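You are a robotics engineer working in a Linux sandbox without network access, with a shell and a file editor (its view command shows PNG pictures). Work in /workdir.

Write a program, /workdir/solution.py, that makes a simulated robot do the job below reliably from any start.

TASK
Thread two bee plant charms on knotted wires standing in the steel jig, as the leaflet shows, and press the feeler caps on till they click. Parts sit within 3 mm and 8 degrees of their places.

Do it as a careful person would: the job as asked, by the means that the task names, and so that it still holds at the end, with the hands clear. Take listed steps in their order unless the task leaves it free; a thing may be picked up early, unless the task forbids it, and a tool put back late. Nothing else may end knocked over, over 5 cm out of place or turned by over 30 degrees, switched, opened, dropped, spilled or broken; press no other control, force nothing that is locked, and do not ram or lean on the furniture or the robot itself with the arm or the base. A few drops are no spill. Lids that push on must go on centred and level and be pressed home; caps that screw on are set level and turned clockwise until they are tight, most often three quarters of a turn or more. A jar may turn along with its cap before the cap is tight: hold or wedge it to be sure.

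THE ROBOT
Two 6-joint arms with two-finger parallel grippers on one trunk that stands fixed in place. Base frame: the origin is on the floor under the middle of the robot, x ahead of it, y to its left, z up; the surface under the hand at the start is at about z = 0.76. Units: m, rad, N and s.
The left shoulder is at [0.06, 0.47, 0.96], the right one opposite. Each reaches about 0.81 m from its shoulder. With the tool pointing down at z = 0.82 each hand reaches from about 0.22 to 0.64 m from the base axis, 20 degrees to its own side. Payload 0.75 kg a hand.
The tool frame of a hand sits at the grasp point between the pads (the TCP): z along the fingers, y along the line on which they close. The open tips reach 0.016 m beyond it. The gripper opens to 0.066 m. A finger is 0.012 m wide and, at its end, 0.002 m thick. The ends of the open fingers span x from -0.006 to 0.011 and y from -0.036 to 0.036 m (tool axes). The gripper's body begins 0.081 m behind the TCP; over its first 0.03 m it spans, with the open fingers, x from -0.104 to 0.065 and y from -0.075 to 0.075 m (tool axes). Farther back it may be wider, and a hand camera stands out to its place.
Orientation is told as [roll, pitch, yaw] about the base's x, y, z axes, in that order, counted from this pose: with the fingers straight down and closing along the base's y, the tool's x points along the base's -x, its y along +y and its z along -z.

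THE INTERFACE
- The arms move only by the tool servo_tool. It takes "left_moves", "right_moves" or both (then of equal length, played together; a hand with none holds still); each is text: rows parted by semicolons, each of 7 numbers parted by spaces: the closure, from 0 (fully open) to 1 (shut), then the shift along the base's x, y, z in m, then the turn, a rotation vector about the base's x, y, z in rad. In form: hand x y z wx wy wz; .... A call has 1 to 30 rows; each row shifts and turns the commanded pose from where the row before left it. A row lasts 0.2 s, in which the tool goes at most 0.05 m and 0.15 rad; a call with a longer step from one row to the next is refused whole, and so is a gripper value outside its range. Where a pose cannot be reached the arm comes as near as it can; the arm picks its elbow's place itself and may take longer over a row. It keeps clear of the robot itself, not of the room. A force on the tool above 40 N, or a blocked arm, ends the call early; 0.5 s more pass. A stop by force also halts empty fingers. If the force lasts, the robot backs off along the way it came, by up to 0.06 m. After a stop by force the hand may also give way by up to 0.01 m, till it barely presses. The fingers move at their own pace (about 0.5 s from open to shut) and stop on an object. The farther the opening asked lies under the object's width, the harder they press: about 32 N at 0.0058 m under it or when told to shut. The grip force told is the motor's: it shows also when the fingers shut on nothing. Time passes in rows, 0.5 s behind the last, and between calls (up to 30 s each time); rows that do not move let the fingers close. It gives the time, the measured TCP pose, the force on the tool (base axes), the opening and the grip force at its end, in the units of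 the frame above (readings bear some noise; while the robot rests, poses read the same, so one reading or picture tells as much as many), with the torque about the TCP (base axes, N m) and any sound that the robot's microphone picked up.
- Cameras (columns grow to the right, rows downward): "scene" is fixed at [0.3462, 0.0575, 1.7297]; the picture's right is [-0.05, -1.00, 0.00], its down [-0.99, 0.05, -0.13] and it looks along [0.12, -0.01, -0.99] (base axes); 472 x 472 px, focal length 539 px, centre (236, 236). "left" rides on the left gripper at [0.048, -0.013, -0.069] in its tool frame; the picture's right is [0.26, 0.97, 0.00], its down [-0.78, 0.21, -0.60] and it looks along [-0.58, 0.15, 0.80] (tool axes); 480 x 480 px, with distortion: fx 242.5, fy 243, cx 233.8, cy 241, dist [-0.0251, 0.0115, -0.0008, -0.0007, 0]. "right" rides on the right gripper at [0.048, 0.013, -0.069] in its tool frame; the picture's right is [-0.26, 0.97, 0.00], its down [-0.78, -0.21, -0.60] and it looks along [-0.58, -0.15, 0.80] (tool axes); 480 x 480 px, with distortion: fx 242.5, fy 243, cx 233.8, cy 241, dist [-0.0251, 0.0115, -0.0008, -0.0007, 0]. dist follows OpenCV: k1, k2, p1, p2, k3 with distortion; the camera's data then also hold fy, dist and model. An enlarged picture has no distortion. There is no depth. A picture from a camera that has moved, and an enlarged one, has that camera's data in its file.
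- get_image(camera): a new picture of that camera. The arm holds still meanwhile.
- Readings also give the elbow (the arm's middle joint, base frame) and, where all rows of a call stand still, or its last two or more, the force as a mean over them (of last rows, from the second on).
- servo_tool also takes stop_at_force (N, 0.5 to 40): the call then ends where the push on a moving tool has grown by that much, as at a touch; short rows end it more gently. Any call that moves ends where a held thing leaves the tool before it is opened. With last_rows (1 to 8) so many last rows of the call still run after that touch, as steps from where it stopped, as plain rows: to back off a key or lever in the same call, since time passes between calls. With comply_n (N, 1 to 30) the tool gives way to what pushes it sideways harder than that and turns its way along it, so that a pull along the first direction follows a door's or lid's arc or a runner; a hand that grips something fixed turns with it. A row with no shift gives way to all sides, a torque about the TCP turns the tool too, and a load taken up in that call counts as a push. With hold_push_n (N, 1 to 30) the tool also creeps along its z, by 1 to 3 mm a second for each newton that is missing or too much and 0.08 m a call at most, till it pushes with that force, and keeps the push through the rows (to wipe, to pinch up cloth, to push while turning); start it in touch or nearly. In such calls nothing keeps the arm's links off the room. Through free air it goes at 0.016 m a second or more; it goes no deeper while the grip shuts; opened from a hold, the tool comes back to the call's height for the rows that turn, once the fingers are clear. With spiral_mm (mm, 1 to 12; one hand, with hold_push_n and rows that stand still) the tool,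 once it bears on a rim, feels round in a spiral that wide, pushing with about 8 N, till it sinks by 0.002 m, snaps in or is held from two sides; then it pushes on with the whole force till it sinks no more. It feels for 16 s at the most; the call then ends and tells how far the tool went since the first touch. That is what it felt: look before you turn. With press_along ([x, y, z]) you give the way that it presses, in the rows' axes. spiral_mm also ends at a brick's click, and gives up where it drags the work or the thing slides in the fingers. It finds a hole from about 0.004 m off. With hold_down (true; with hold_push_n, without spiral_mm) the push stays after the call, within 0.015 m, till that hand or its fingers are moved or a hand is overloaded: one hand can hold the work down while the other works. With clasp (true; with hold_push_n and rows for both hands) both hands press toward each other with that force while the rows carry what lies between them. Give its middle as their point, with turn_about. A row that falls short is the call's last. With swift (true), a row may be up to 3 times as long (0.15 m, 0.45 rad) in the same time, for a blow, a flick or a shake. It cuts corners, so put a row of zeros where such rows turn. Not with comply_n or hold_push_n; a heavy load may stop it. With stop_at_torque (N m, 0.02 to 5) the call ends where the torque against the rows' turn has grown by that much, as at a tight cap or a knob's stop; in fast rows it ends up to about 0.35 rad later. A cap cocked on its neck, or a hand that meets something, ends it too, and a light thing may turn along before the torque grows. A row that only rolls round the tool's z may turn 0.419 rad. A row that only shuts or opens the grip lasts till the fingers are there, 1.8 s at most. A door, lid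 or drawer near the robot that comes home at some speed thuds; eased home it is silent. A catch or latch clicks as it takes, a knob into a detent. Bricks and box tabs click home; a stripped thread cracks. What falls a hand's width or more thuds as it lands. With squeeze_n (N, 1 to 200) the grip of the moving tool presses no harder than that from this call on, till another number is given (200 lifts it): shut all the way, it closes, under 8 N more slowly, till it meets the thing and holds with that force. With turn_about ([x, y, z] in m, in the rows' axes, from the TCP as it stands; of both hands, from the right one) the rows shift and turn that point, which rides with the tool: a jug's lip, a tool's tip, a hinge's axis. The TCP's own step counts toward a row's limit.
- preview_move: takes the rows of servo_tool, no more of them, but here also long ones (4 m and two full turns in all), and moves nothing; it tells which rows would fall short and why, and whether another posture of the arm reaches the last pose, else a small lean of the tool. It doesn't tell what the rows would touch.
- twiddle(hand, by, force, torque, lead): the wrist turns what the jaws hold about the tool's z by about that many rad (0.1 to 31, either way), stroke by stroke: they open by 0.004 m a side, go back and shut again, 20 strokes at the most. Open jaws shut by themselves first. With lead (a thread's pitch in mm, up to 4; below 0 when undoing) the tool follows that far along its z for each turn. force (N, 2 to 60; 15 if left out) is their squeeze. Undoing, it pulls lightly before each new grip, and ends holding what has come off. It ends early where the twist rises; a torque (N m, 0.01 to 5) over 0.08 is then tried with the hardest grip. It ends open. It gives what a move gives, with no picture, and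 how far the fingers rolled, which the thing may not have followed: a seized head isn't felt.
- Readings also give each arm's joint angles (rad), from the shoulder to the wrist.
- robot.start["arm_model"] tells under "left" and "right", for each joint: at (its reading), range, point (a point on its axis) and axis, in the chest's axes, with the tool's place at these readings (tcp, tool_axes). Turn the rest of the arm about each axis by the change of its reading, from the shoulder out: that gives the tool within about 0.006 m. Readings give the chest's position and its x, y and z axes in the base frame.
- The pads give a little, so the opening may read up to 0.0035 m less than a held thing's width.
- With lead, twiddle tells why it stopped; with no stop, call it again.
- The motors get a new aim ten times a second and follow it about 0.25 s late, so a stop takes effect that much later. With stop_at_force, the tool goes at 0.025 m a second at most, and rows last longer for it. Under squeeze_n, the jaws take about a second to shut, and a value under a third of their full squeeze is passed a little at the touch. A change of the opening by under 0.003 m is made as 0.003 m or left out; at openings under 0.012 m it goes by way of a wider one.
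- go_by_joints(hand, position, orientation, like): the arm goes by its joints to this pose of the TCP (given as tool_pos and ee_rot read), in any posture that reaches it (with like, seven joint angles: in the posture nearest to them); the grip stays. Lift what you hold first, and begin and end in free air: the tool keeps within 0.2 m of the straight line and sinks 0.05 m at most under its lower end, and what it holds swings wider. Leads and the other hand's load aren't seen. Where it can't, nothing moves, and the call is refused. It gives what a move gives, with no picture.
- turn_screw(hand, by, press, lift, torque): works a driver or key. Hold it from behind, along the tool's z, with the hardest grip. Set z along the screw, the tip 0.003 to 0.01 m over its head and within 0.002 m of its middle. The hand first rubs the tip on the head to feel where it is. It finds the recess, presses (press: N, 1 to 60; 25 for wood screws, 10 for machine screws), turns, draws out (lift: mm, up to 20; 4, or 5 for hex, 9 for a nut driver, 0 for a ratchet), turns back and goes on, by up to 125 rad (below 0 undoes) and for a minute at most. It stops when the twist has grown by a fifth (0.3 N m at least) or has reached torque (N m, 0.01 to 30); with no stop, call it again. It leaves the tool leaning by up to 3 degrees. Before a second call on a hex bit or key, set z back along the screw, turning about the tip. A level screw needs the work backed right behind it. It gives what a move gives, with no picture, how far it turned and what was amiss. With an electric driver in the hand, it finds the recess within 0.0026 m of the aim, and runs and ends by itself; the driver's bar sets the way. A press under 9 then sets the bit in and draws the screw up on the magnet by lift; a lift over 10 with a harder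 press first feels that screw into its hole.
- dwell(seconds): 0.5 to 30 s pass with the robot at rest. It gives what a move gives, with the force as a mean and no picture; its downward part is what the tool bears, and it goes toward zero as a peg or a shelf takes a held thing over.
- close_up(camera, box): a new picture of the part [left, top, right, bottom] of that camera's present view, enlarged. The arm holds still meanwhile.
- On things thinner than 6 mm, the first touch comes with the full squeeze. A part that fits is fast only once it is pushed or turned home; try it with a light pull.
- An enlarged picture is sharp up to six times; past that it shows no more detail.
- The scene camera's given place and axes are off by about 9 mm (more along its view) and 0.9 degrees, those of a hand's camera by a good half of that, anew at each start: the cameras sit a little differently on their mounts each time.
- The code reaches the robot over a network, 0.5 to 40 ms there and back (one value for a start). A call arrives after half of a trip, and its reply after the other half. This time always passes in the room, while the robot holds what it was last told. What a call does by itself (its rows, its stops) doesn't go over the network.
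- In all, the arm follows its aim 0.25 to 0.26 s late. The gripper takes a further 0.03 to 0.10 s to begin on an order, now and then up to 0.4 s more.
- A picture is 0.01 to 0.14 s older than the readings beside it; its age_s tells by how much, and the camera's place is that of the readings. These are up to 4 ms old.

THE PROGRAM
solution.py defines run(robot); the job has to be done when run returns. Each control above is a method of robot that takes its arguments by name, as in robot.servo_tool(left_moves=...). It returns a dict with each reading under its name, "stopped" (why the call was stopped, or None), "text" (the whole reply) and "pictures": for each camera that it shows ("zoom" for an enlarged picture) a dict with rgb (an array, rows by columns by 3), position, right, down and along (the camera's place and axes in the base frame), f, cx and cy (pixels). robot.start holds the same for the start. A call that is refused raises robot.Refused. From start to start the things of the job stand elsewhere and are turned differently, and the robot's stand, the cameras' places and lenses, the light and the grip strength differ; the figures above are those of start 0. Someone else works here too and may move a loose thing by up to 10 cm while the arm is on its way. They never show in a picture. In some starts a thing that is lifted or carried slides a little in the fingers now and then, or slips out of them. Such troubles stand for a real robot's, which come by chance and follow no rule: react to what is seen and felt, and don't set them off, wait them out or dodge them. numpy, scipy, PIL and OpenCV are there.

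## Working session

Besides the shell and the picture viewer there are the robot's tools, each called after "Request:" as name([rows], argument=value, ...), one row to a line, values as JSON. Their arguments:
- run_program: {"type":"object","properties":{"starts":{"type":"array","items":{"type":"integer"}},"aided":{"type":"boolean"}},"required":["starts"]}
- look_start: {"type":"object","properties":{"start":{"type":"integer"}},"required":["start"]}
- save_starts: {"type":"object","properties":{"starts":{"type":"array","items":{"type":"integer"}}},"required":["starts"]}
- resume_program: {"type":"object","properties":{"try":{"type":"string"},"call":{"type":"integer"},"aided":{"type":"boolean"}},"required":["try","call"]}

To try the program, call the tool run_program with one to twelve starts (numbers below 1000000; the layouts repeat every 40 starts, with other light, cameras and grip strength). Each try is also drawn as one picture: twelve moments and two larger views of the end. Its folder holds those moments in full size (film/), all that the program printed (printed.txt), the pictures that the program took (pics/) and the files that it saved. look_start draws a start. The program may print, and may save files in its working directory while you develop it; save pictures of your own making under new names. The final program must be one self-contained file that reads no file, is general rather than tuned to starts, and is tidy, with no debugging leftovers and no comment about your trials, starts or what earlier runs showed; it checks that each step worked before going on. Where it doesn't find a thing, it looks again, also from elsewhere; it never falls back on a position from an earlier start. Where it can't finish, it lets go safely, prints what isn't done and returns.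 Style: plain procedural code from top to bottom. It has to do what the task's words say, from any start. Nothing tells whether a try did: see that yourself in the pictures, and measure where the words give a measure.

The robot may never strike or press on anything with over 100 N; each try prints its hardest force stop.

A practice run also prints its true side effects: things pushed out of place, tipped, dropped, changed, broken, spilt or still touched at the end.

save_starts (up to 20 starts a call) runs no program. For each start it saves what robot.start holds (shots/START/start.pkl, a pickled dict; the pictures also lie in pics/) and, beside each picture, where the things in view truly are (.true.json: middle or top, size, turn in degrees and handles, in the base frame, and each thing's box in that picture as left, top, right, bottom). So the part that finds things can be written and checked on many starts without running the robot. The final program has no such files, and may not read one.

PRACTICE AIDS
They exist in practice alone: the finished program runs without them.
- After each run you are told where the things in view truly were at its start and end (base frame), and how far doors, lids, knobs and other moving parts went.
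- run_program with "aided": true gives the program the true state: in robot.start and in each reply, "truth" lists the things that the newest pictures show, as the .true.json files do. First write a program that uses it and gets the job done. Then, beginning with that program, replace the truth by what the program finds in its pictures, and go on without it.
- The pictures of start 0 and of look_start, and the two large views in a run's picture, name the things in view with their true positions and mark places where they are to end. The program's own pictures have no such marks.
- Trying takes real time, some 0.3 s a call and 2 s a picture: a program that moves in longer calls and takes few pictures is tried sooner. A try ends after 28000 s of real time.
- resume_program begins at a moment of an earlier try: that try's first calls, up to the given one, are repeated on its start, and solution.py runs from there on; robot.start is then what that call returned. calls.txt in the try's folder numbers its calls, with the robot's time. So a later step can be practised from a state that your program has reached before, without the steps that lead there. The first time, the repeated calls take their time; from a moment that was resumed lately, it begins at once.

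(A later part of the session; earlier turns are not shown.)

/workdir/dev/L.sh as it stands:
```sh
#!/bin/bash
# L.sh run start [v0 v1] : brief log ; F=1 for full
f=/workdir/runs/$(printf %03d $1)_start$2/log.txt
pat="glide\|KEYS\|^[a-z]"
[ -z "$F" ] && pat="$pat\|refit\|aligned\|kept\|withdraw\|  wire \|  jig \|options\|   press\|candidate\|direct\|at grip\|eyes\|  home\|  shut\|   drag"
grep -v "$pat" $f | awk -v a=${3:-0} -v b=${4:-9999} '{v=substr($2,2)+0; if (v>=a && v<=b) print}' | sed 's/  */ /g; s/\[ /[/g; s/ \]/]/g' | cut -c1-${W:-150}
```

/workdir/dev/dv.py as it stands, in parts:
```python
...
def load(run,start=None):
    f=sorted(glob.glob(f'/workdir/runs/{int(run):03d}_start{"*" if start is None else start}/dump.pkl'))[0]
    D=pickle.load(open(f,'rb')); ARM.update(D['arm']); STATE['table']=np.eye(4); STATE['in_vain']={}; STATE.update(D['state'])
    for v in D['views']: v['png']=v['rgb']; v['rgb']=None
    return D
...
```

View /workdir/runs/030_start24/film.png

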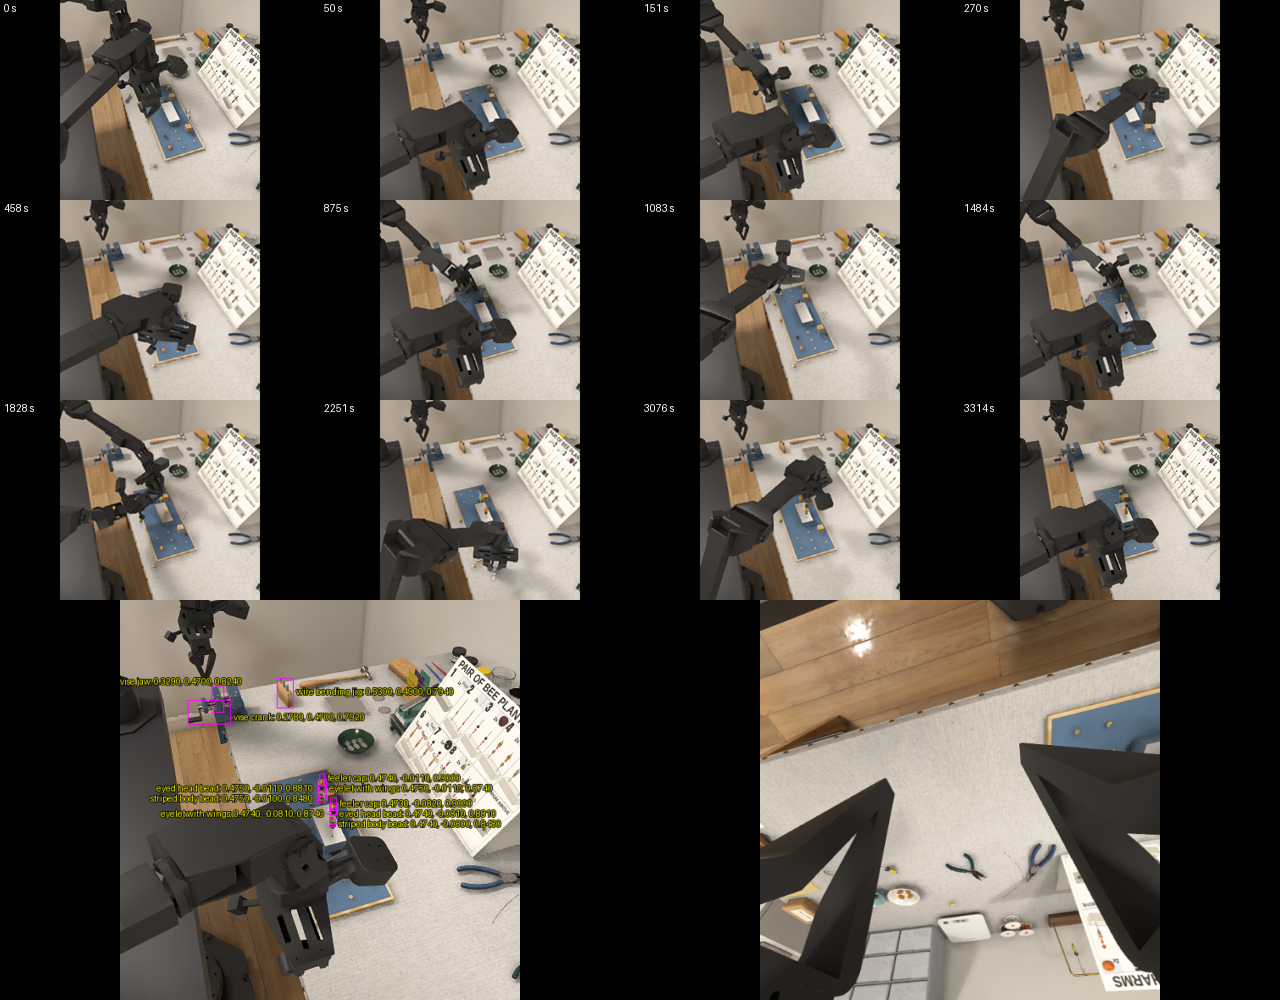

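```bash
cd /workdir; python - <<'E'
import json
d=json.load(open('shots/0/pics/'+[f for f in __import__('os').listdir('shots/0/pics') if 'scene.true' in f][0]))
print({k:v for k,v in d.items() if k!='things'})
for t in d['things'][:20]: print(t)
E
for s in $(seq 20 31); do grep -h "inspect wire\|  jig " runs/030_start$s/log.txt | sed 's/  */ /g' | awk '/ jig /{j=$0} /inspect wire/{print substr(j,1,60), "||", substr($0,1,90)}' | tail -n +3; done | head -50
```

```text
{'time_s': 0.0}
{'name': 'knotted twin wire', 'centre': [0.548, 0.146, 0.832], 'size': [0.005, 0.005, 0.121], 'yaw': -90.0, 'tilt': 1, 'foot_top_z': [0.772, 0.893]}
{'name': 'tail bead', 'centre': [0.445, 0.155, 0.78], 'size': [0.012, 0.012, 0.01], 'yaw': -90.0, 'tilt': 0, 'foot_top_z': [0.775, 0.784], 'box': [170, 245, 177, 252]}
{'name': 'striped body bead', 'centre': [0.553, -0.17, 0.771], 'size': [0.014, 0.014, 0.022], 'yaw': -106.0, 'tilt': 0, 'foot_top_z': [0.76, 0.782], 'box': [345, 174, 354, 183]}
{'name': 'collar bead', 'centre': [0.445, 0.205, 0.779], 'size': [0.014, 0.014, 0.008], 'yaw': -90.0, 'tilt': 0, 'foot_top_z': [0.775, 0.783], 'box': [142, 246, 150, 254]}
{'name': 'eyelet with wings', 'centre': [0.421, -0.001, 0.778], 'size': [0.056, 0.009, 0.018], 'yaw': -169.0, 'tilt': 3, 'foot_top_z': [0.768, 0.789], 'box': [258, 241, 266, 270]}
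{'name': 'eyed head bead', 'centre': [0.355, 0.081, 0.766], 'size': [0.014, 0.014, 0.012], 'yaw': -43.0, 'tilt': 0, 'foot_top_z': [0.76, 0.772], 'box': [215, 293, 223, 301]}
{'name': 'knotted twin wire', 'centre': [0.548, -0.046, 0.832], 'size': [0.005, 0.005, 0.121], 'yaw': -90.0, 'tilt': 1, 'foot_top_z': [0.772, 0.893]}
{'name': 'tail bead', 'centre': [0.445, -0.055, 0.78], 'size': [0.012, 0.012, 0.01], 'yaw': -90.0, 'tilt': 0, 'foot_top_z': [0.775, 0.784], 'box': [288, 237, 295, 244]}
{'name': 'striped body bead', 'centre': [0.493, 0.274, 0.771], 'size': [0.014, 0.014, 0.022], 'yaw': 19.0, 'tilt': 0, 'foot_top_z': [0.76, 0.782], 'box': [103, 223, 111, 231]}
{'name': 'collar bead', 'centre': [0.445, -0.105, 0.779], 'size': [0.014, 0.014, 0.008], 'yaw': -90.0, 'tilt': 0, 'foot_top_z': [0.775, 0.783], 'box': [316, 235, 323, 243]}
{'name': 'eyelet with wings', 'centre': [0.59, 0.099, 0.766], 'size': [0.056, 0.009, 0.018], 'yaw': -70.0, 'tilt': 108, 'foot_top_z': [0.755, 0.776], 'box': [186, 161, 214, 176]}
{'name': 'eyed head bead', 'centre': [0.367, 0.092, 0.766], 'size': [0.014, 0.014, 0.012], 'yaw': 104.0, 'tilt': 0, 'foot_top_z': [0.76, 0.772], 'box': [208, 286, 216, 294]}
{'name': 'feeler cap', 'centre': [0.349, 0.015, 0.764], 'size': [0.02, 0.011, 0.024], 'yaw': 159.0, 'tilt': 105, 'foot_top_z': [0.756, 0.773], 'box': [249, 291, 263, 302]}
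{'name': 'feeler cap', 'centre': [0.372, -0.019, 0.764], 'size': [0.02, 0.011, 0.024], 'yaw': -105.0, 'tilt': 105, 'foot_top_z': [0.756, 0.773], 'box': [268, 277, 278, 290]}
{'name': 'threading jig', 'centre': [0.505, 0.05, 0.784], 'size': [0.11, 0.048, 0.028], 'yaw': -90.0, 'tilt': 0, 'foot_top_z': [0.77, 0.798], 'box': [199, 194, 263, 227]}
{'name': 'pin board', 'centre': [0.495, 0.05, 0.777], 'size': [0.4, 0.17, 0.034], 'yaw': -90.0, 'tilt': 0, 'foot_top_z': [0.76, 0.794], 'box': [119, 165, 345, 272]}
 413.2 v50 jig [9.81 0.25 1.15] yaw -0.0 tilt 0.0 [0.82 0.71 ||  449.2 v52 inspect wire [ 9.55 32.49 135.42] yaw -0.0 tilt 1.4 0.79 [0.78 0.78] 116 [107. 
 544.6 v63 jig [9.22 0.01 0.79] yaw -0.0 tilt 0.0 [0.82 0.82 ||  575.4 v65 inspect wire [ 12. -33.75 135.48] yaw -0.0 tilt 1.2 0.78 [0.8 0.75] 112 [103. 9
 363.7 v48 jig [10.3 -0.19 0.17] yaw -0.1 tilt 0.0 [0.86 0.7 ||  391.1 v50 inspect wire [ 11.14 34.33 134.25] yaw -0.1 tilt 0.2 0.8 [0.82 0.76] 145 [135. 
 479.6 v61 jig [ 9.55 -0.45 1.09] yaw 0.0 tilt 0.0 [0.83 0.8 ||  522.6 v63 inspect wire [ 11.97 -33.36 135.19] yaw 0.0 tilt 1.4 0.71 [0.8 0.63] 141 [131. 
 903.0 v91 jig [10.8 0.22 1.05] yaw 0.2 tilt 0.0 [0.83 0.79] ||  932.2 v93 inspect wire [ 9.11 36.62 133.65] yaw 0.2 tilt 1.3 0.78 [0.82 0.71] 120 [110. 1
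 903.0 v91 jig [10.8 0.22 1.05] yaw 0.2 tilt 0.0 [0.83 0.79] || 1275.3 v127 inspect wire [ 53.99 -99.84 133.2 ] yaw -0.0 tilt 2.3 0.78 [0.8 0.73] 120 [111
1366.2 v138 jig [11.79 0.26 -0.33] yaw 0.5 tilt 0.0 [0.88 0. || 1398.8 v140 inspect wire [ 15.2 -34.21 135.46] yaw 0.5 tilt 1.8 0.79 [0.79 0.78] 154 [144.
 759.5 v82 jig [12.51 2.12 0.21] yaw 0.3 tilt 0.0 [0.85 0.75 ||  798.7 v84 inspect wire [ 10.08 34.42 135.29] yaw 0.3 tilt 1.3 0.75 [0.76 0.72] 121 [113. 
 995.9 v103 jig [12.13 1.3 0.53] yaw 0.3 tilt 0.0 [0.62 0.85 || 1036.2 v105 inspect wire [ 11.41 -30.61 135.27] yaw 0.3 tilt 1.6 0.74 [0.76 0.7 ] 103 [94.
 956.3 v98 jig [12.07 -0.71 0.02] yaw 0.1 tilt 0.0 [0.87 0.6 ||  982.6 v100 inspect wire [ 11.27 37.56 134.48] yaw 0.1 tilt 1.5 0.82 [0.81 0.81] 144 [132.
1109.7 v115 jig [11.19 -0.58 0.73] yaw 0.1 tilt 0.0 [0.83 0. || 1143.2 v117 inspect wire [ 8.84 -36.47 135.39] yaw 0.1 tilt 1.8 0.78 [0.77 0.78] 114 [106.
 533.4 v60 jig [11.24 -0.75 0.84] yaw -0.4 tilt 0.0 [0.84 0. ||  567.4 v62 inspect wire [ 14.21 36.23 135.34] yaw -0.5 tilt 1.0 0.76 [0.8 0.7] 133 [123. 1
 788.4 v87 jig [10.95 -2. 1.06] yaw -0.6 tilt 0.0 [0.84 0.71 ||  820.3 v89 inspect wire [ 9.48 -36.77 134.09] yaw -0.6 tilt 1.7 0.76 [0.76 0.75] 124 [118.
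3078.2 v340 jig [13.3 -3. 1.65] yaw -1.5 tilt 0.0 [0.86 0.76 || 3093.8 v342 inspect wire [ 15.55 29.94 135.07] yaw 0.2 tilt 1.3 0.68 [0.74 0.61] 54 [47. 7
3078.2 v340 jig [13.3 -3. 1.65] yaw -1.5 tilt 0.0 [0.86 0.76 || 3109.8 v344 inspect wire [ 10.91 -40.81 135.38] yaw -0.7 tilt 1.9 0.72 [0.65 0.75] 58 [51.
 403.0 v52 jig [9.78 0.68 1.06] yaw -0.0 tilt 0.0 [0.82 0.71 ||  428.4 v54 inspect wire [ 8.43 36.34 134.15] yaw -0.0 tilt 1.9 0.79 [0.81 0.75] 145 [137. 
 517.1 v65 jig [ 9.48 -0.44 0.64] yaw -0.1 tilt 0.0 [0.81 0. ||  547.5 v67 inspect wire [ 11.58 -34.81 135.21] yaw -0.1 tilt 0.7 0.75 [0.8 0.67] 96 [87. 9
 930.5 v94 jig [10.8 0.71 1.32] yaw 0.3 tilt 0.0 [0.82 0.74] ||  964.1 v96 inspect wire [ 9.85 33.73 135.29] yaw 0.3 tilt 1.3 0.77 [0.79 0.73] 129 [117. 1
1229.9 v118 jig [11.16 0.48 0.51] yaw 0.3 tilt 0.0 [0.84 0.9 || 1265.3 v120 inspect wire [ 10.1 -35.29 135.05] yaw 0.3 tilt 1.1 0.77 [0.84 0.68] 146 [135.
 475.4 v55 jig [10.03 0.67 1.11] yaw -0.1 tilt 0.0 [0.82 0.6 ||  503.4 v57 inspect wire [ 9.52 38.1 135.14] yaw -0.1 tilt 1.7 0.8 [0.81 0.78] 142 [132. 10
 589.1 v68 jig [ 9.96 -0.05 0.19] yaw 0.0 tilt 0.0 [0.84 0.8 ||  620.6 v70 inspect wire [ 10. -37.02 135.1 ] yaw -0.0 tilt 1.4 0.81 [0.84 0.78] 122 [111. 
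 446.6 v61 jig [9.53 0.63 0.99] yaw -0.1 tilt 0.0 [0.81 0.66 ||  481.9 v63 inspect wire [ 8.98 37.48 134.12] yaw -0.0 tilt 1.7 0.81 [0.84 0.74] 138 [126. 
 582.9 v74 jig [10.06 0.17 0.41] yaw 0.0 tilt 0.0 [0.84 0.77 ||  613.4 v76 inspect wire [ 13.97 -33.92 135.16] yaw 0.0 tilt 1.6 0.82 [0.82 0.81] 122 [111.
 560.0 v60 jig [10.2 0.21 0.37] yaw -0.0 tilt 0.0 [0.85 0.73 ||  588.8 v62 inspect wire [ 8.82 35.74 134.12] yaw -0.0 tilt 1.5 0.8 [0.82 0.75] 144 [132. 1
 668.9 v73 jig [10.13 -0.14 0.54] yaw -0.0 tilt 0.0 [0.82 0. ||  703.2 v75 inspect wire [ 9.29 -36.72 135.28] yaw -0.0 tilt 1.2 0.78 [0.84 0.71] 145 [132.
 660.1 v72 jig [10.78 1.05 1.3 ] yaw 0.4 tilt 0.0 [0.81 0.72 ||  690.1 v74 inspect wire [ 9.28 36.03 134.99] yaw 0.4 tilt 1.2 0.81 [0.81 0.79] 152 [138. 1
 862.1 v93 jig [11.06 0.56 0.61] yaw 0.3 tilt 0.0 [0.82 0.86 ||  900.6 v95 inspect wire [ 8.27 -33.22 135.43] yaw 0.3 tilt 1.7 0.77 [0.79 0.72] 112 [103. 
```

View /workdir/start0/pics/000_scene.png

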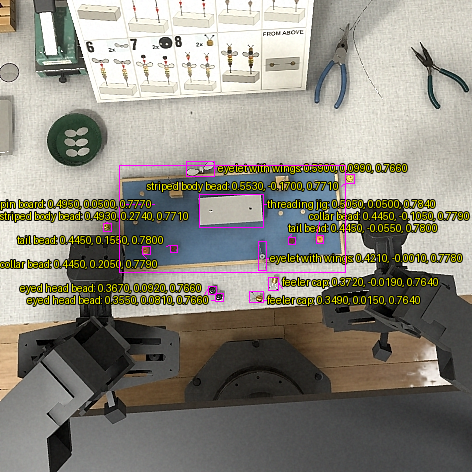

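```bash
cd /workdir; for s in $(seq 20 31); do echo "== $s"; grep -h "reseat\|SLIDE\|push \|LOST\|lay down\|fell short\|no way\|goal blocked\|STOPPED\|  in False\|HEMMED\|follow \|SLID" runs/030_start$s/log.txt | sed 's/  */ /g; s/\[ /[/g' | cut -c1-110; done
```

```text
== 20
1031.6 v116 SLID
1791.1 v194 SLID
2234.6 v247 SLID
== 21
 779.2 v91 SLID
1547.0 v172 SLID
1550.8 v174 SLID
1550.8 v174 in False [-1.54 -1.64 -8.67] [5.9, 5.0, 0.2]
1575.9 v180 SLID
1684.1 v189 SLID
1811.1 v202 SLID
2028.8 v225 SLID
2159.1 v235 lay down [-68. 254. 9.25] yaw -41.1 tilt 38.4 25.0
2260.8 v242 lay down [-122. 50. 6.3] yaw -12.0 tilt 105.0 2.9
2384.4 v251 SLID
2433.0 v257 reseat cap is turned by -7 degrees 0.6632653061226512
2535.0 v266 reseat wings is turned by 9 degrees 4.040816326530814
== 22
 259.6 v31 fell short right [0.57 -0.01 0.79 0.86 1.28 -1.34] [0.58 -0.04 0.86 0.85 1.24 -1.35] clock: 259.6
 342.1 v39 HEMMED head [70. 33.19 16.31] yaw 118.4 tilt 1.0 2.2576834173266844
 421.9 v45 lay down [-86. -268. 6.] yaw 0.0 tilt 0.0 0.3
 450.7 v47 HEMMED cap [92.97 8.76 5.24] yaw 164.7 tilt 79.5 inf
 450.7 v47 SLIDE [-24.86 -16.79 0. ] right 0.1 [54. -101. 24.] tool z [0. 0.5 -0.87] x [-0. -0.87 -0.5 ]
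 558.2 v54 follow 2.33 -4.7 -3.5 [3.9 5.2 5.8 2.8 2.6 1.3 3.8]
 669.4 v67 follow 0.01 -0.2 -0.1 [2.4 0.8 5.5 3.5 5.4 5. 5.3]
 691.5 v69 HEMMED cap [112.28 31.16 5.58] yaw 169.8 tilt 79.2 3.9500600769653618
 748.6 v74 lay down [12.43 -285.08 5.3 ] yaw -96.0 tilt 0.0 2.0
 994.9 v101 HEMMED wings [12.35 -206.27 5.18] yaw -5.3 tilt 90.9 inf
 994.9 v101 SLIDE [23.36 18.82 -0. ] right 0.1 [54. -101. 24.] tool z [0. 0.5 -0.87] x [-0. -0.87 -0.5 ]
1103.0 v109 follow -1.87 3.3 3.6 [1.4 0.7 1.7 1.5 0.7 1.8 1. 2.1]
1366.2 v138 SLID
1522.6 v152 SLID
1752.8 v180 fell short left [0.8 0.86 1.11 0.14 1.52 -0.28] [0.8 0.87 1.05 0.12 1.6 -0.29] clock: 1752.8
1838.8 v189 SLID
2675.4 v284 reseat head is turned by -6 degrees 0.5408163265308144
== 23
 268.8 v34 HEMMED wings [90.1 -50.48 11.53] yaw -15.3 tilt 122.3 inf
 268.8 v34 SLIDE [-22.64 -19.68 0. ] right 0.3 [48. -95. 24.] tool z [0.5 0. -0.87] x [-0.87 0. -0.5 ]
 398.0 v42 follow 3.61 -6.5 -4.2 [8.3 10.6 7.5 2.8 4.3 8.7 7.9]
 488.9 v54 follow 0.02 -0.1 0.6 [6.2 2.8 9.4 1.7 4.7 0.8 10.7 7.6]
 511.4 v56 HEMMED wings [95.1 -46.51 7.57] yaw 0.0 tilt 105.2 inf
 754.4 v80 SLID
 844.4 v88 HEMMED wings [95.1 -46.51 7.57] yaw 0.0 tilt 105.2 7.049095682269515
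 844.4 v88 push wings right [95.1 -46.51 7.57] yaw 0.0 tilt 105.2 -> [97.15 -56.82 7.57] yaw -11.2 tilt 105.2 
1147.2 v116 SLID
1155.9 v118 SLID
1780.0 v188 SLID
2033.8 v210 lay down [-28.63 -239.39 4.7 ] yaw -18.0 tilt 90.0 2.1
2162.4 v222 SLID
2169.0 v224 SLID
2399.7 v246 SLID
2712.0 v280 SLID
2717.2 v282 SLID
2724.1 v284 SLID
== 24
 321.7 v40 HEMMED wings [93.3 -8.68 7.88] yaw 0.4 tilt 108.3 inf
 321.7 v40 SLIDE [-16.68 -11.03 0. ] right 0.1 [54. -101. 24.] tool z [0. 0.5 -0.87] x [-0. -0.87 -0.5 ]
 450.4 v48 follow 1.48 -2.8 -2.0 [3.2 0.8 3.8 3.4 0.9 0.9 3. 2.2]
 556.6 v60 follow 0.02 -0.2 -0.0 [2.5 1.4 3.8 2.2 1.1 3.4 2.9 1.3]
 574.4 v62 HEMMED wings [95.6 -8.11 7.17] yaw 0.5 tilt 107.0 inf
 574.4 v62 SLIDE [-15.52 12.61 0. ] left 0.4 [48. 95. 24.] tool z [0.5 0. -0.87] x [-0.87 0. -0.5 ]
 647.9 v62 fell short left [0.94 0.72 0.6 -0.06 1.78 0.81] [0.94 0.7 0.66 -0.06 1.74 0.81] clock: 647.9
 706.5 v70 follow -2.97 -5.7 2.5 [8.6 3.4 11.9 7.7 2.2 1.3 8. 5.2]
1412.0 v146 SLID
1805.7 v185 SLID
2172.0 v223 lay down [-34.18 -262.61 4.7 ] yaw -114.0 tilt 90.0 2.1
2587.9 v263 lay down [-88.55 234.74 6. ] yaw -60.0 tilt 0.0 0.3
2928.8 v297 SLID
2939.1 v299 SLID
2972.3 v303 reseat cap is turned by -7 degrees 0.5408163265308146
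3064.5 v312 reseat wings is turned by 7 degrees 3.02667005456906
3213.3 v332 SLID
== 25
 247.0 v33 HEMMED cap [93.25 160.14 6.9 ] yaw 158.9 tilt 82.5 4.428335606372416
 247.0 v33 SLIDE [-25.08 16.47 0. ] left 0.1 [54. 89. 24.] tool z [0. -0.64 -0.77] x [-0. 0.77 -0.64]
 278.1 v33 no way for left [13.5 10.65]
 376.7 v41 follow -2.81 -3.6 3.1 [6. 1.4 6.3 3.1 3.8 7.6 5.7 3.3]
 937.0 v101 SLID
1348.9 v148 SLID
1872.5 v208 SLIDE [23.51 -18.64 -0. ] left 0.1 [54. 89. 24.] tool z [0. -0.17 -0.98] x [0. -0.98 0.17]
1980.1 v215 follow 2.55 4.1 -4.1 [1.3 1. 1.7 1.7 1.2 2.7 1.9]
2626.6 v279 SLID
2642.8 v283 SLID
2683.3 v284 fell short left [1.01 0.97 0.69 -0.57 1.29 2.55] [1.01 0.94 0.76 -0.58 1.24 2.57] clock: 2683.3
2689.1 v285 SLIDE [-25.31 16.11 0. ] left 0.1 [54. 89. 24.] tool z [0. -0.34 -0.94] x [0. -0.94 0.34]
2788.2 v292 follow -1.86 -0.4 2.0 [1. 0.9 10.7 1.3 2. 0.8 9.4]
2915.6 v306 in False [0.77 -1.38 -4.05] [3.3, -1.0, 4.2]
2947.8 v312 in False [-0.18 -1.15 -3.89] [0.7, -0.2, 5.1]
2972.5 v318 in False [0.2 -0.5 -3.61] [-5.5, 2.3, 4.8]
2997.8 v324 in False [0.2 -1.26 -3.84] [0.5, -0.1, 5.0]
3023.7 v330 in False [0.9 -1.85 -3.94] [3.3, -1.1, 4.4]
3034.0 v332 SLID
3042.7 v334 SLID
3052.9 v336 in False [-0.29 -1.28 -3.63] [-0.4, 0.7, 5.4]
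3147.0 v347 lay down [-26.37 241.16 9.25] yaw 6.4 tilt 77.6 26.0
3259.2 v356 SLID
== 26
 647.1 v78 SLID
1425.7 v165 SLID
1536.0 v174 lay down [-128. 2. 14.09] yaw 61.7 tilt 37.4 25.0
1906.1 v207 lay down [-68. -256. 6.] yaw 24.0 tilt 0.0 0.4
2212.2 v243 SLID
2341.4 v254 SLID
== 27
 293.5 v38 HEMMED wings [92.56 -21.96 8.36] yaw 0.0 tilt 101.3 inf
 293.5 v38 SLIDE [-24.79 -16.9 0. ] right 0.1 [54. -101. 24.] tool z [0. 0.5 -0.87] x [-0. -0.87 -0.5 ]
 430.8 v46 follow 1.97 -3.2 -3.0 [3.4 0.7 4.1 2.8 1.1 3.8 4.6 2.6]
 519.9 v58 follow -0.01 0.1 0.2 [2.5 1. 4.7 1.8 4.5 1.8 6.4 2.9]
 544.0 v60 HEMMED wings [94.97 -19.51 7.96] yaw 0.1 tilt 102.6 inf
 663.8 v69 HEMMED head [81.9 97.43 16.48] yaw 106.4 tilt 14.8 inf
 663.8 v69 push head left [81.9 97.43 16.48] yaw 106.4 tilt 14.8 -> [86.47 90.61 16.48] yaw 106.4 tilt 14.8 fr
 756.0 v74 fell short left [0.94 0.7 1.65 -1.78 0.59 1.44] [0.94 0.67 1.64 -1.71 0.58 1.39] clock: 756.0
 760.6 v75 HEMMED head [96.19 97.7 6.76] yaw -0.1 tilt 80.7 inf
 990.2 v100 HEMMED wings [94.97 -19.51 7.96] yaw 0.1 tilt 102.6 5.939519333742655
 990.2 v100 HEMMED head [96.19 97.7 6.76] yaw -0.1 tilt 80.7 4.419745271388987
1078.0 v105 lay down [-69.26 260.34 6.8 ] yaw 66.0 tilt 90.0 2.1
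2437.7 v231 lay down [-59.38 -250.84 4.7 ] yaw -114.0 tilt 90.0 2.1
2554.7 v240 SLID
2563.1 v242 SLID
2567.7 v244 SLID
2694.5 v253 SLID
2745.8 v259 reseat head is turned by 56 degrees 3.020408163265508
2822.0 v266 reseat wings is turned by 8 degrees 3.9907868722831896
2911.3 v273 reseat wings is turned by 8 degrees 4.04081632653606
2985.0 v280 reseat head is turned by 10 degrees 0.5408163265308144
== 28
 241.7 v32 HEMMED wings [65.45 5.07 15.85] yaw 149.2 tilt 0.3 2.332236256961382
 318.8 v38 lay down [-50. 50. 15.9] yaw 144.0 tilt 0.0 0.4
1576.0 v177 SLID
1920.1 v210 lay down [-68. 254. 6.] yaw 132.0 tilt 0.0 0.5
2352.5 v256 SLID
== 29
 373.9 v45 SLID
 378.2 v47 SLID
 383.5 v49 SLID
 383.5 v49 in False [0.98 -0.9 -5.12] [-1.8, 1.7, 1.2]
 422.2 v55 SLID
 422.2 v55 in False [1.23 -1.09 -5.92] [0.4, -0.3, 1.9]
 446.6 v61 SLID
 855.7 v102 SLID
1267.0 v149 SLID
1688.7 v189 lay down [-68. 254. 4.7] yaw -54.0 tilt 90.0 2.1
1814.5 v202 in False [0.65 0.57 -5.09] [-0.8, 2.4, 2.2]
1839.6 v208 in False [0.86 0.94 -5.66] [-1.7, 2.8, 3.1]
1866.9 v214 SLID
1866.9 v214 in False [-0.53 -0.66 -2.06] [-0.4, 0.4, 1.7]
2376.9 v279 SLID
2668.9 v302 LOST cap 0.0
2668.9 v302 STOPPED right stopped in row 2 (right hand): the held thing left the tool; the commanded pose is n
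2833.7 v318 SLIDE [-22.49 19.85 0. ] left 0.5 [54. 101. 24.] tool z [0. -0.64 -0.77] x [0. -0.77 0.64]
2954.4 v326 follow -3.0 -4.5 2.2 [8.2 4.1 10.2 2.5 1.6 0.4 11.3 4.5]
3038.9 v334 lay down [-113.07 -90.16 5.3 ] yaw -24.0 tilt 0.0 2.4
== 30
 249.9 v34 HEMMED body [59.44 -7.69 21.05] yaw -0.0 tilt 0.4 1.0649295139332398
 311.9 v39 lay down [-128. 62. 11.] yaw 108.0 tilt 0.0 0.1
 356.7 v41 HEMMED wings [-81.13 -15.43 15.47] yaw -150.5 tilt 142.9 8.239198352051744
 356.7 v41 push wings right [-81.13 -15.43 15.47] yaw -150.5 tilt 142.9 -> [-95.83 -20.27 15.47] yaw -126.8 ti
 657.3 v69 SLID
 668.9 v73 SLID
 949.7 v100 SLID
 956.0 v102 SLID
1206.4 v128 SLID
1676.5 v187 SLIDE [24.89 16.74 -0. ] right 0.4 [54. -101. 24.] tool z [0. 0.64 -0.77] x [-0. -0.77 -0.64]
1796.1 v193 follow -2.43 5.8 3.7 [1.9 1.5 1.1 0.8 0.8 1.4]
1863.0 v203 follow 0.03 -0.1 -0.0 [1.1 1.4 1.1 1.1 1.1 0.4 1.3 2. ]
1907.0 v207 LOST wings 9.2
2326.6 v249 lay down [-113.72 -256.45 6. ] yaw 12.0 tilt 0.0 0.3
2657.6 v284 SLID
2673.2 v286 SLID
2680.8 v288 SLID
== 31
 295.6 v38 HEMMED head [94.8 119.25 7.45] yaw -63.8 tilt 165.6 inf
 295.6 v38 SLIDE [-16.65 -11.08 0. ] right 0.1 [54. -101. 24.] tool z [0. 0.5 -0.87] x [-0. -0.87 -0.5 ]
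 423.6 v46 follow 2.11 -2.9 -2.2 [0.7 1. 4.8 2.7 1.5 6.4 6.2 3.1]
 855.2 v91 SLID
 862.1 v93 SLID
1010.8 v106 SLID
1545.6 v161 fell short left [0.73 0.84 0.82 0.51 1.12 -0.44] [0.74 0.81 0.89 0.51 1.06 -0.45] clock: 1545.6
1862.3 v201 SLIDE [23.7 18.39 -0. ] right 0.1 [54. -101. 24.] tool z [0. 0.34 -0.94] x [-0. -0.94 -0.34]
1965.1 v208 follow -1.89 4.0 2.7 [0.8 1.4 1.7 1.5 1.3 0.6 1.6]
2062.6 v216 lay down [-79.76 -259.18 4.7 ] yaw 90.0 tilt 90.0 2.1
2443.3 v251 reseat head is turned by 57 degrees 0.8673469387757123
2509.6 v258 reseat head is turned by 16 degrees 0.5408163265308144
2592.8 v266 SLIDE [-35.26 -22.82 0. ] right 0.1 [54. -101. 24.] tool z [0. 0.5 -0.87] x [-0. -0.87 -0.5 ]
2708.2 v273 follow 3.85 -6.3 -4.7 [5.4 1. 5.7 1.2 4.8 3.7 2.5]
2831.0 v282 lay down [-112.15 58.97 6.8 ] yaw -174.0 tilt 90.0 2.6
3290.2 v329 lay down [-73.54 262.23 6.3 ] yaw -108.0 tilt 105.0 2.8
```

```bash
cd /workdir; F=1 W=170 dev/L.sh 30 21 | grep -i "head\|eyes" | grep -v refit | cut -c1-170; for s in $(seq 20 31); do echo "== $s"; grep -h "inspect head\|  eyes" runs/030_start$s/log.txt | sed 's/  */ /g; s/\[ /[/g' | awk '$0 ~ /12[0-9]\.[0-9]* *\] yaw/' | cut -c1-130; done
```

```text
 163.5 v24 inspect head [-75.53 -239.61 7.21] yaw -111.5 tilt 0.6 0.82 [0.8 0.82] 119 [52. 0. 24. 31. 12.]
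 188.5 v28 inspect head [-14.44 -90.08 17.18] yaw 122.9 tilt 1.1 0.82 [0.78 0.84] 96 [47. 0. 21. 17. 11.]
 201.0 v29 eyes [-14.45 -90.02 17.08] yaw 122.1 tilt 0.5 0.84 [71. 0. 31. 33. 32.]
1608.7 v182 ===== head 0 202 wall 1806
1608.7 v182 grasp head right [-75.53 -239.61 7.21] yaw -111.5 tilt 0.6 width 13 open 22 cost 0.4 tool z [0.32 -0.4 -0.86] x [-0.54 0.67 -0.51]
1664.0 v187 thread head right 0 0 tool z [0.09 0.51 -0.85] x [-0.47 -0.73 -0.49]
1735.4 v195 inspect head [10.31 33.5 121.26] yaw -0.4 tilt 2.3 0.81 [0.82 0.78] 114 [42. 0. 13. 24. 35.]
1735.4 v195 ===== head 1 226 wall 1974
1735.4 v195 grasp head right [-14.45 -90.02 17.08] yaw 122.1 tilt 0.5 width 13 open 19 cost 1.4 tool z [0.03 0.61 -0.79] x [-0.06 -0.79 -0.61]
1789.2 v200 thread head right 1 0 tool z [0.5 -0.35 -0.79] x [-0.66 0.44 -0.61]
1868.0 v208 inspect head [9.32 -36.94 121.59] yaw 2.5 tilt 1.5 0.85 [0.9 0.78] 119 [44. 0. 14. 25. 37.]
1896.3 v212 inspect head [11.01 33.37 121.17] yaw -1.1 tilt 1.7 0.86 [0.9 0.8] 128 [45. 0. 16. 31. 36.]
1931.5 v216 inspect head [9.99 -37.65 121.92] yaw 2.3 tilt 1.2 0.87 [0.91 0.8] 129 [50. 0. 16. 26. 38.]
2535.0 v266 inspect head [10.48 -37.3 121.56] yaw 9.8 tilt 1.4 0.85 [0.9 0.78] 121 [45. 0. 15. 23. 37.]
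2614.4 v273 inspect head [11.29 -37.31 121.78] yaw 2.2 tilt 165.1 0.83 [0.84 0.8] 124 [43. 18. 0. 30. 34.]
2648.4 v279 inspect head [9.19 33.29 121.21] yaw 0.3 tilt 163.1 0.8 [0.88 0.68] 97 [40. 8. 0. 18. 31.]
2697.2 v285 inspect head [10.88 -36.3 122.01] yaw 1.2 tilt 1.3 0.87 [0.91 0.81] 124 [48. 0. 12. 36. 28.]
2729.1 v287 END head [9.19 33.29 121.21] yaw 0.3 tilt 163.1
2729.1 v287 END head [10.88 -36.3 122.01] yaw 1.2 tilt 1.3
== 20
1852.3 v204 inspect head [9.07 -34.62 121.54] yaw 0.4 tilt 1.4 0.86 [0.88 0.82] 124 [46. 0. 13. 35. 30.]
1967.1 v217 inspect head [11.9 33.49 122.01] yaw -2.9 tilt 1.9 0.87 [0.91 0.82] 132 [47. 0. 15. 38. 32.]
1989.0 v221 inspect head [11.57 33.4 122.01] yaw -3.3 tilt 0.0 0.84 [0.88 0.79] 122 [50. 0. 13. 24. 35.]
2015.2 v225 inspect head [8.06 -33.59 121.63] yaw 0.7 tilt 1.8 0.85 [0.88 0.8 ] 125 [49. 0. 12. 33. 31.]
2317.4 v255 inspect head [12.36 32.62 122.25] yaw -3.1 tilt 1.0 0.87 [0.83 0.88] 128 [48. 0. 15. 31. 34.]
2359.2 v261 inspect head [6.4 -35.02 121.56] yaw 0.6 tilt 2.5 0.85 [0.89 0.78] 122 [47. 0. 15. 24. 37.]
== 21
1735.4 v195 inspect head [10.31 33.5 121.26] yaw -0.4 tilt 2.3 0.81 [0.82 0.78] 114 [42. 0. 13. 24. 35.]
1868.0 v208 inspect head [9.32 -36.94 121.59] yaw 2.5 tilt 1.5 0.85 [0.9 0.78] 119 [44. 0. 14. 25. 37.]
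1896.3 v212 inspect head [11.01 33.37 121.17] yaw -1.1 tilt 1.7 0.86 [0.9 0.8] 128 [45. 0. 16. 31. 36.]
1931.5 v216 inspect head [9.99 -37.65 121.92] yaw 2.3 tilt 1.2 0.87 [0.91 0.8 ] 129 [50. 0. 16. 26. 38.]
2535.0 v266 inspect head [10.48 -37.3 121.56] yaw 9.8 tilt 1.4 0.85 [0.9 0.78] 121 [45. 0. 15. 23. 37.]
2614.4 v273 inspect head [11.29 -37.31 121.78] yaw 2.2 tilt 165.1 0.83 [0.84 0.8 ] 124 [43. 18. 0. 30. 34.]
2648.4 v279 inspect head [9.19 33.29 121.21] yaw 0.3 tilt 163.1 0.8 [0.88 0.68] 97 [40. 8. 0. 18. 31.]
2697.2 v285 inspect head [10.88 -36.3 122.01] yaw 1.2 tilt 1.3 0.87 [0.91 0.81] 124 [48. 0. 12. 36. 28.]
== 22
2675.4 v284 inspect head [12.39 -34.53 121.75] yaw -5.6 tilt 0.5 0.87 [0.9 0.82] 129 [50. 0. 16. 34. 29.]
2713.8 v289 inspect head [13.66 -35.5 120.96] yaw -0.9 tilt 0.8 0.86 [0.9 0.81] 121 [42. 0. 14. 36. 28.]
2831.6 v304 inspect head [12.35 36.97 121.47] yaw 0.6 tilt 0.6 0.83 [0.85 0.79] 115 [47. 0. 12. 35. 22.]
2851.5 v308 inspect head [13.16 36.63 121.18] yaw -0.7 tilt 1.6 0.85 [0.92 0.76] 123 [46. 0. 16. 34. 27.]
2881.7 v312 inspect head [13.87 -34.87 121.76] yaw -1.2 tilt 1.3 0.86 [0.81 0.89] 130 [50. 0. 14. 36. 29.]
3215.1 v353 inspect head [13.03 37.78 121.23] yaw 0.1 tilt 1.4 0.85 [0.91 0.78] 125 [46. 0. 15. 28. 37.]
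3255.8 v359 inspect head [10.44 -37.17 121.33] yaw -3.9 tilt 2.0 0.81 [0.79 0.82] 117 [43. 0. 14. 31. 28.]
== 23
2319.4 v239 inspect head [13.45 36.62 122.11] yaw 1.8 tilt 1.0 0.85 [0.9 0.77] 121 [49. 0. 14. 27. 30.]
2445.5 v252 inspect head [10.47 -33.3 121.62] yaw 0.1 tilt 2.3 0.84 [0.87 0.78] 119 [43. 0. 16. 27. 33.]
2470.1 v256 inspect head [14.7 37.35 121.7 ] yaw 1.9 tilt 0.2 0.85 [0.9 0.78] 125 [49. 0. 14. 25. 37.]
2503.0 v260 inspect head [10.89 -33.27 121.46] yaw -0.8 tilt 2.5 0.85 [0.88 0.81] 129 [51. 0. 12. 35. 30.]
2790.6 v290 inspect head [14.92 35.78 121.46] yaw 2.2 tilt 1.7 0.86 [0.91 0.78] 116 [45. 0. 11. 37. 23.]
2827.0 v296 inspect head [11.02 -34.13 121.05] yaw -2.0 tilt 2.1 0.86 [0.83 0.87] 124 [44. 0. 13. 35. 33.]
== 24
2504.8 v257 inspect head [10.54 -34.17 121.75] yaw -0.8 tilt 2.6 0.84 [0.87 0.8 ] 122 [48. 0. 15. 25. 34.]
2788.3 v281 inspect head [10.62 33.85 121.71] yaw 3.2 tilt 2.8 0.85 [0.91 0.77] 120 [42. 0. 14. 25. 39.]
2810.6 v285 inspect head [9.91 34.05 121.44] yaw 3.2 tilt 2.3 0.86 [0.9 0.81] 135 [53. 0. 14. 31. 37.]
2835.9 v289 inspect head [10.93 -35.07 121.97] yaw -1.1 tilt 1.0 0.84 [0.84 0.83] 126 [47. 0. 17. 30. 32.]
3064.5 v312 inspect head [10.74 -37.83 121.41] yaw 6.3 tilt 1.5 0.87 [0.9 0.81] 121 [41. 0. 11. 37. 32.]
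3121.6 v319 inspect head [10.63 -36.84 121.6 ] yaw 0.1 tilt 2.0 0.88 [0.92 0.81] 122 [45. 0. 14. 26. 37.]
3267.4 v338 inspect head [10.89 33.76 121.59] yaw 2.1 tilt 2.0 0.85 [0.83 0.85] 120 [45. 0. 12. 32. 31.]
3299.5 v344 inspect head [10.64 -36.98 121.52] yaw 0.3 tilt 2.4 0.83 [0.83 0.82] 112 [41. 0. 12. 29. 30.]
== 25
2300.6 v247 inspect head [10.99 31.65 121.86] yaw -0.2 tilt 1.5 0.86 [0.87 0.82] 117 [42. 0. 15. 24. 36.]
2453.1 v260 inspect head [11.17 -39.45 121.99] yaw 0.7 tilt 2.1 0.8 [0.75 0.83] 110 [39. 0. 11. 29. 31.]
2493.8 v264 inspect head [11.39 31.37 122.22] yaw 0.1 tilt 2.8 0.82 [0.76 0.86] 119 [46. 0. 16. 23. 34.]
2516.9 v268 inspect head [11.16 -38.74 121.63] yaw 0.4 tilt 2.4 0.84 [0.88 0.77] 125 [47. 0. 12. 35. 31.]
3337.3 v366 inspect head [16.37 29.93 121.87] yaw -4.3 tilt 1.7 0.86 [0.9 0.77] 112 [44. 0. 9. 23. 36.]
3372.0 v372 inspect head [12.88 -40.57 121.32] yaw -0.5 tilt 2.3 0.87 [0.91 0.82] 117 [45. 0. 7. 36. 29.]
== 26
1846.4 v202 inspect head [6.42 33.65 121.36] yaw -0.4 tilt 0.7 0.82 [0.84 0.77] 104 [44. 0. 12. 30. 18.]
2068.2 v224 inspect head [8.25 -37.05 121.21] yaw -2.6 tilt 1.5 0.84 [0.8 0.86] 118 [40. 0. 14. 30. 34.]
2089.3 v228 inspect head [7.68 33.62 121.14] yaw 0.1 tilt 2.4 0.84 [0.89 0.77] 116 [41. 0. 15. 25. 35.]
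2113.5 v232 inspect head [9.21 -37.54 121.38] yaw -2.6 tilt 0.7 0.87 [0.87 0.85] 125 [47. 0. 15. 37. 27.]
2485.1 v280 inspect head [7.7 32.91 121.26] yaw -2.0 tilt 2.1 0.85 [0.83 0.85] 111 [36. 0. 14. 34. 28.]
2521.2 v286 inspect head [8.79 -38.02 121.47] yaw -3.3 tilt 1.1 0.85 [0.86 0.83] 129 [45. 0. 18. 33. 32.]
== 27
2745.8 v259 inspect head [12.73 33.04 121.73] yaw 56.5 tilt 1.5 0.86 [0.82 0.9 ] 119 [42. 0. 15. 21. 41.]
2800.8 v264 inspect head [12.82 33.97 121.48] yaw 17.2 tilt 1.3 0.84 [0.87 0.8 ] 127 [48. 0. 13. 37. 30.]
2911.3 v273 inspect head [12.99 33.8 122.02] yaw 16.6 tilt 162.6 0.85 [0.91 0.78] 127 [49. 3. 9. 37. 28.]
2985.0 v280 inspect head [12.04 33.59 121.68] yaw 10.4 tilt 1.9 0.87 [0.93 0.8 ] 127 [47. 0. 15. 29. 36.]
3043.5 v285 inspect head [11.62 33.13 121.6 ] yaw 2.0 tilt 1.9 0.84 [0.87 0.79] 120 [46. 0. 13. 27. 34.]
3195.2 v300 inspect head [11.39 -33.33 122.11] yaw 1.3 tilt 0.9 0.85 [0.87 0.82] 125 [46. 0. 13. 32. 34.]
3232.6 v304 inspect head [11.58 33.49 121.8 ] yaw 1.9 tilt 1.9 0.84 [0.87 0.77] 124 [50. 0. 14. 37. 23.]
3268.8 v308 inspect head [11.66 -33.53 121.68] yaw 1.9 tilt 1.4 0.85 [0.87 0.82] 130 [48. 0. 13. 36. 32.]
3551.6 v338 inspect head [9.45 34.25 121.64] yaw 1.5 tilt 3.0 0.81 [0.84 0.77] 112 [46. 0. 12. 26. 29.]
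3594.4 v344 inspect head [9.91 -35.37 121.41] yaw 1.4 tilt 1.2 0.85 [0.9 0.78] 121 [46. 0. 10. 38. 28.]
== 28
1849.6 v205 inspect head [8.69 -36.19 121.5 ] yaw -0.6 tilt 2.3 0.83 [0.88 0.75] 111 [44. 0. 12. 32. 23.]
2096.2 v226 inspect head [8.52 32.87 121.54] yaw 0.9 tilt 2.0 0.88 [0.92 0.82] 132 [48. 0. 15. 30. 38.]
2116.1 v230 inspect head [8.58 32.34 121.41] yaw 1.1 tilt 2.5 0.84 [0.89 0.77] 128 [52. 0. 14. 26. 36.]
2141.2 v234 inspect head [8.59 -36.09 121.53] yaw -1.7 tilt 1.7 0.87 [0.82 0.91] 130 [49. 0. 15. 37. 29.]
2420.4 v264 inspect head [9.48 32.82 121.53] yaw 0.8 tilt 1.5 0.88 [0.9 0.84] 129 [41. 0. 19. 37. 32.]
2460.2 v270 inspect head [10.17 -37.43 121.39] yaw -1.6 tilt 1.8 0.86 [0.89 0.8 ] 122 [47. 0. 11. 27. 37.]
== 29
2095.1 v241 inspect head [11.22 34.23 122.17] yaw 0.9 tilt 1.4 0.85 [0.86 0.83] 124 [47. 0. 14. 32. 32.]
2229.8 v260 inspect head [9.82 -34.31 121.58] yaw -1.3 tilt 2.0 0.81 [0.84 0.77] 117 [44. 0. 13. 24. 36.]
2251.4 v264 inspect head [11.47 33.86 121.08] yaw 2.2 tilt 1.5 0.88 [0.93 0.82] 128 [47. 0. 14. 38. 29.]
2274.5 v268 inspect head [9.8 -34.34 121.33] yaw -0.8 tilt 2.4 0.85 [0.88 0.81] 125 [50. 0. 14. 28. 33.]
3203.7 v353 inspect head [16.27 32.59 120.97] yaw 1.1 tilt 1.8 0.89 [0.92 0.83] 121 [39. 0. 12. 33. 37.]
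3247.2 v359 inspect head [12.15 -35.28 121.51] yaw -1.0 tilt 2.0 0.89 [0.9 0.86] 122 [47. 0. 8. 29. 38.]
== 30
2262.6 v244 inspect head [7.45 35.57 121.6 ] yaw 2.4 tilt 2.1 0.82 [0.86 0.75] 106 [42. 0. 11. 33. 21.]
2494.2 v265 inspect head [11.23 -35.08 121.84] yaw -0.0 tilt 0.6 0.84 [0.89 0.76] 114 [40. 0. 15. 36. 23.]
2525.5 v269 inspect head [8.01 36.15 121.63] yaw 1.4 tilt 2.8 0.79 [0.77 0.79] 112 [47. 0. 12. 25. 29.]
2546.8 v273 inspect head [11.76 -34.85 121.51] yaw -0.8 tilt 0.9 0.82 [0.87 0.75] 116 [50. 0. 11. 31. 24.]
2855.2 v307 inspect head [8.82 38.61 121.27] yaw -0.6 tilt 1.3 0.85 [0.82 0.86] 116 [43. 0. 14. 29. 31.]
2895.2 v313 inspect head [12.7 -36.32 121.67] yaw -0.8 tilt 0.8 0.88 [0.9 0.82] 120 [45. 0. 11. 34. 30.]
== 31
2433.5 v250 inspect head [12.04 -32.51 121.25] yaw 56.8 tilt 0.5 0.77 [0.81 0.71] 91 [46. 0. 14. 4. 28.]
2443.3 v251 eyes [11.36 -32.27 121.69] yaw 57.5 tilt 0.8 0.8 [66. 0. 18. 24. 46.]
2496.1 v256 inspect head [11.34 -31.95 121.85] yaw 16.8 tilt 1.8 0.84 [0.86 0.8 ] 121 [45. 0. 15. 24. 37.]
2577.7 v264 inspect head [13.27 -32.31 121.46] yaw 0.2 tilt 1.3 0.85 [0.87 0.81] 122 [47. 0. 12. 29. 34.]
3009.0 v299 inspect head [10.72 35.61 121.57] yaw -0.3 tilt 2.1 0.85 [0.89 0.8 ] 126 [49. 0. 14. 36. 27.]
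3038.9 v303 inspect head [10.76 35.85 122.06] yaw -0.7 tilt 1.6 0.85 [0.88 0.8 ] 130 [50. 0. 16. 34. 31.]
3060.9 v307 inspect head [15.34 -30.86 121.76] yaw 0.3 tilt 1.9 0.85 [0.89 0.79] 125 [44. 0. 14. 29. 38.]
3483.2 v348 inspect head [12.47 35.02 121.54] yaw -0.3 tilt 1.7 0.87 [0.9 0.82] 120 [47. 0. 13. 37. 24.]
3519.3 v354 inspect head [15.8 -31.36 121.68] yaw 0.6 tilt 1.5 0.9 [0.92 0.86] 130 [42. 0. 19. 33. 36.]
```

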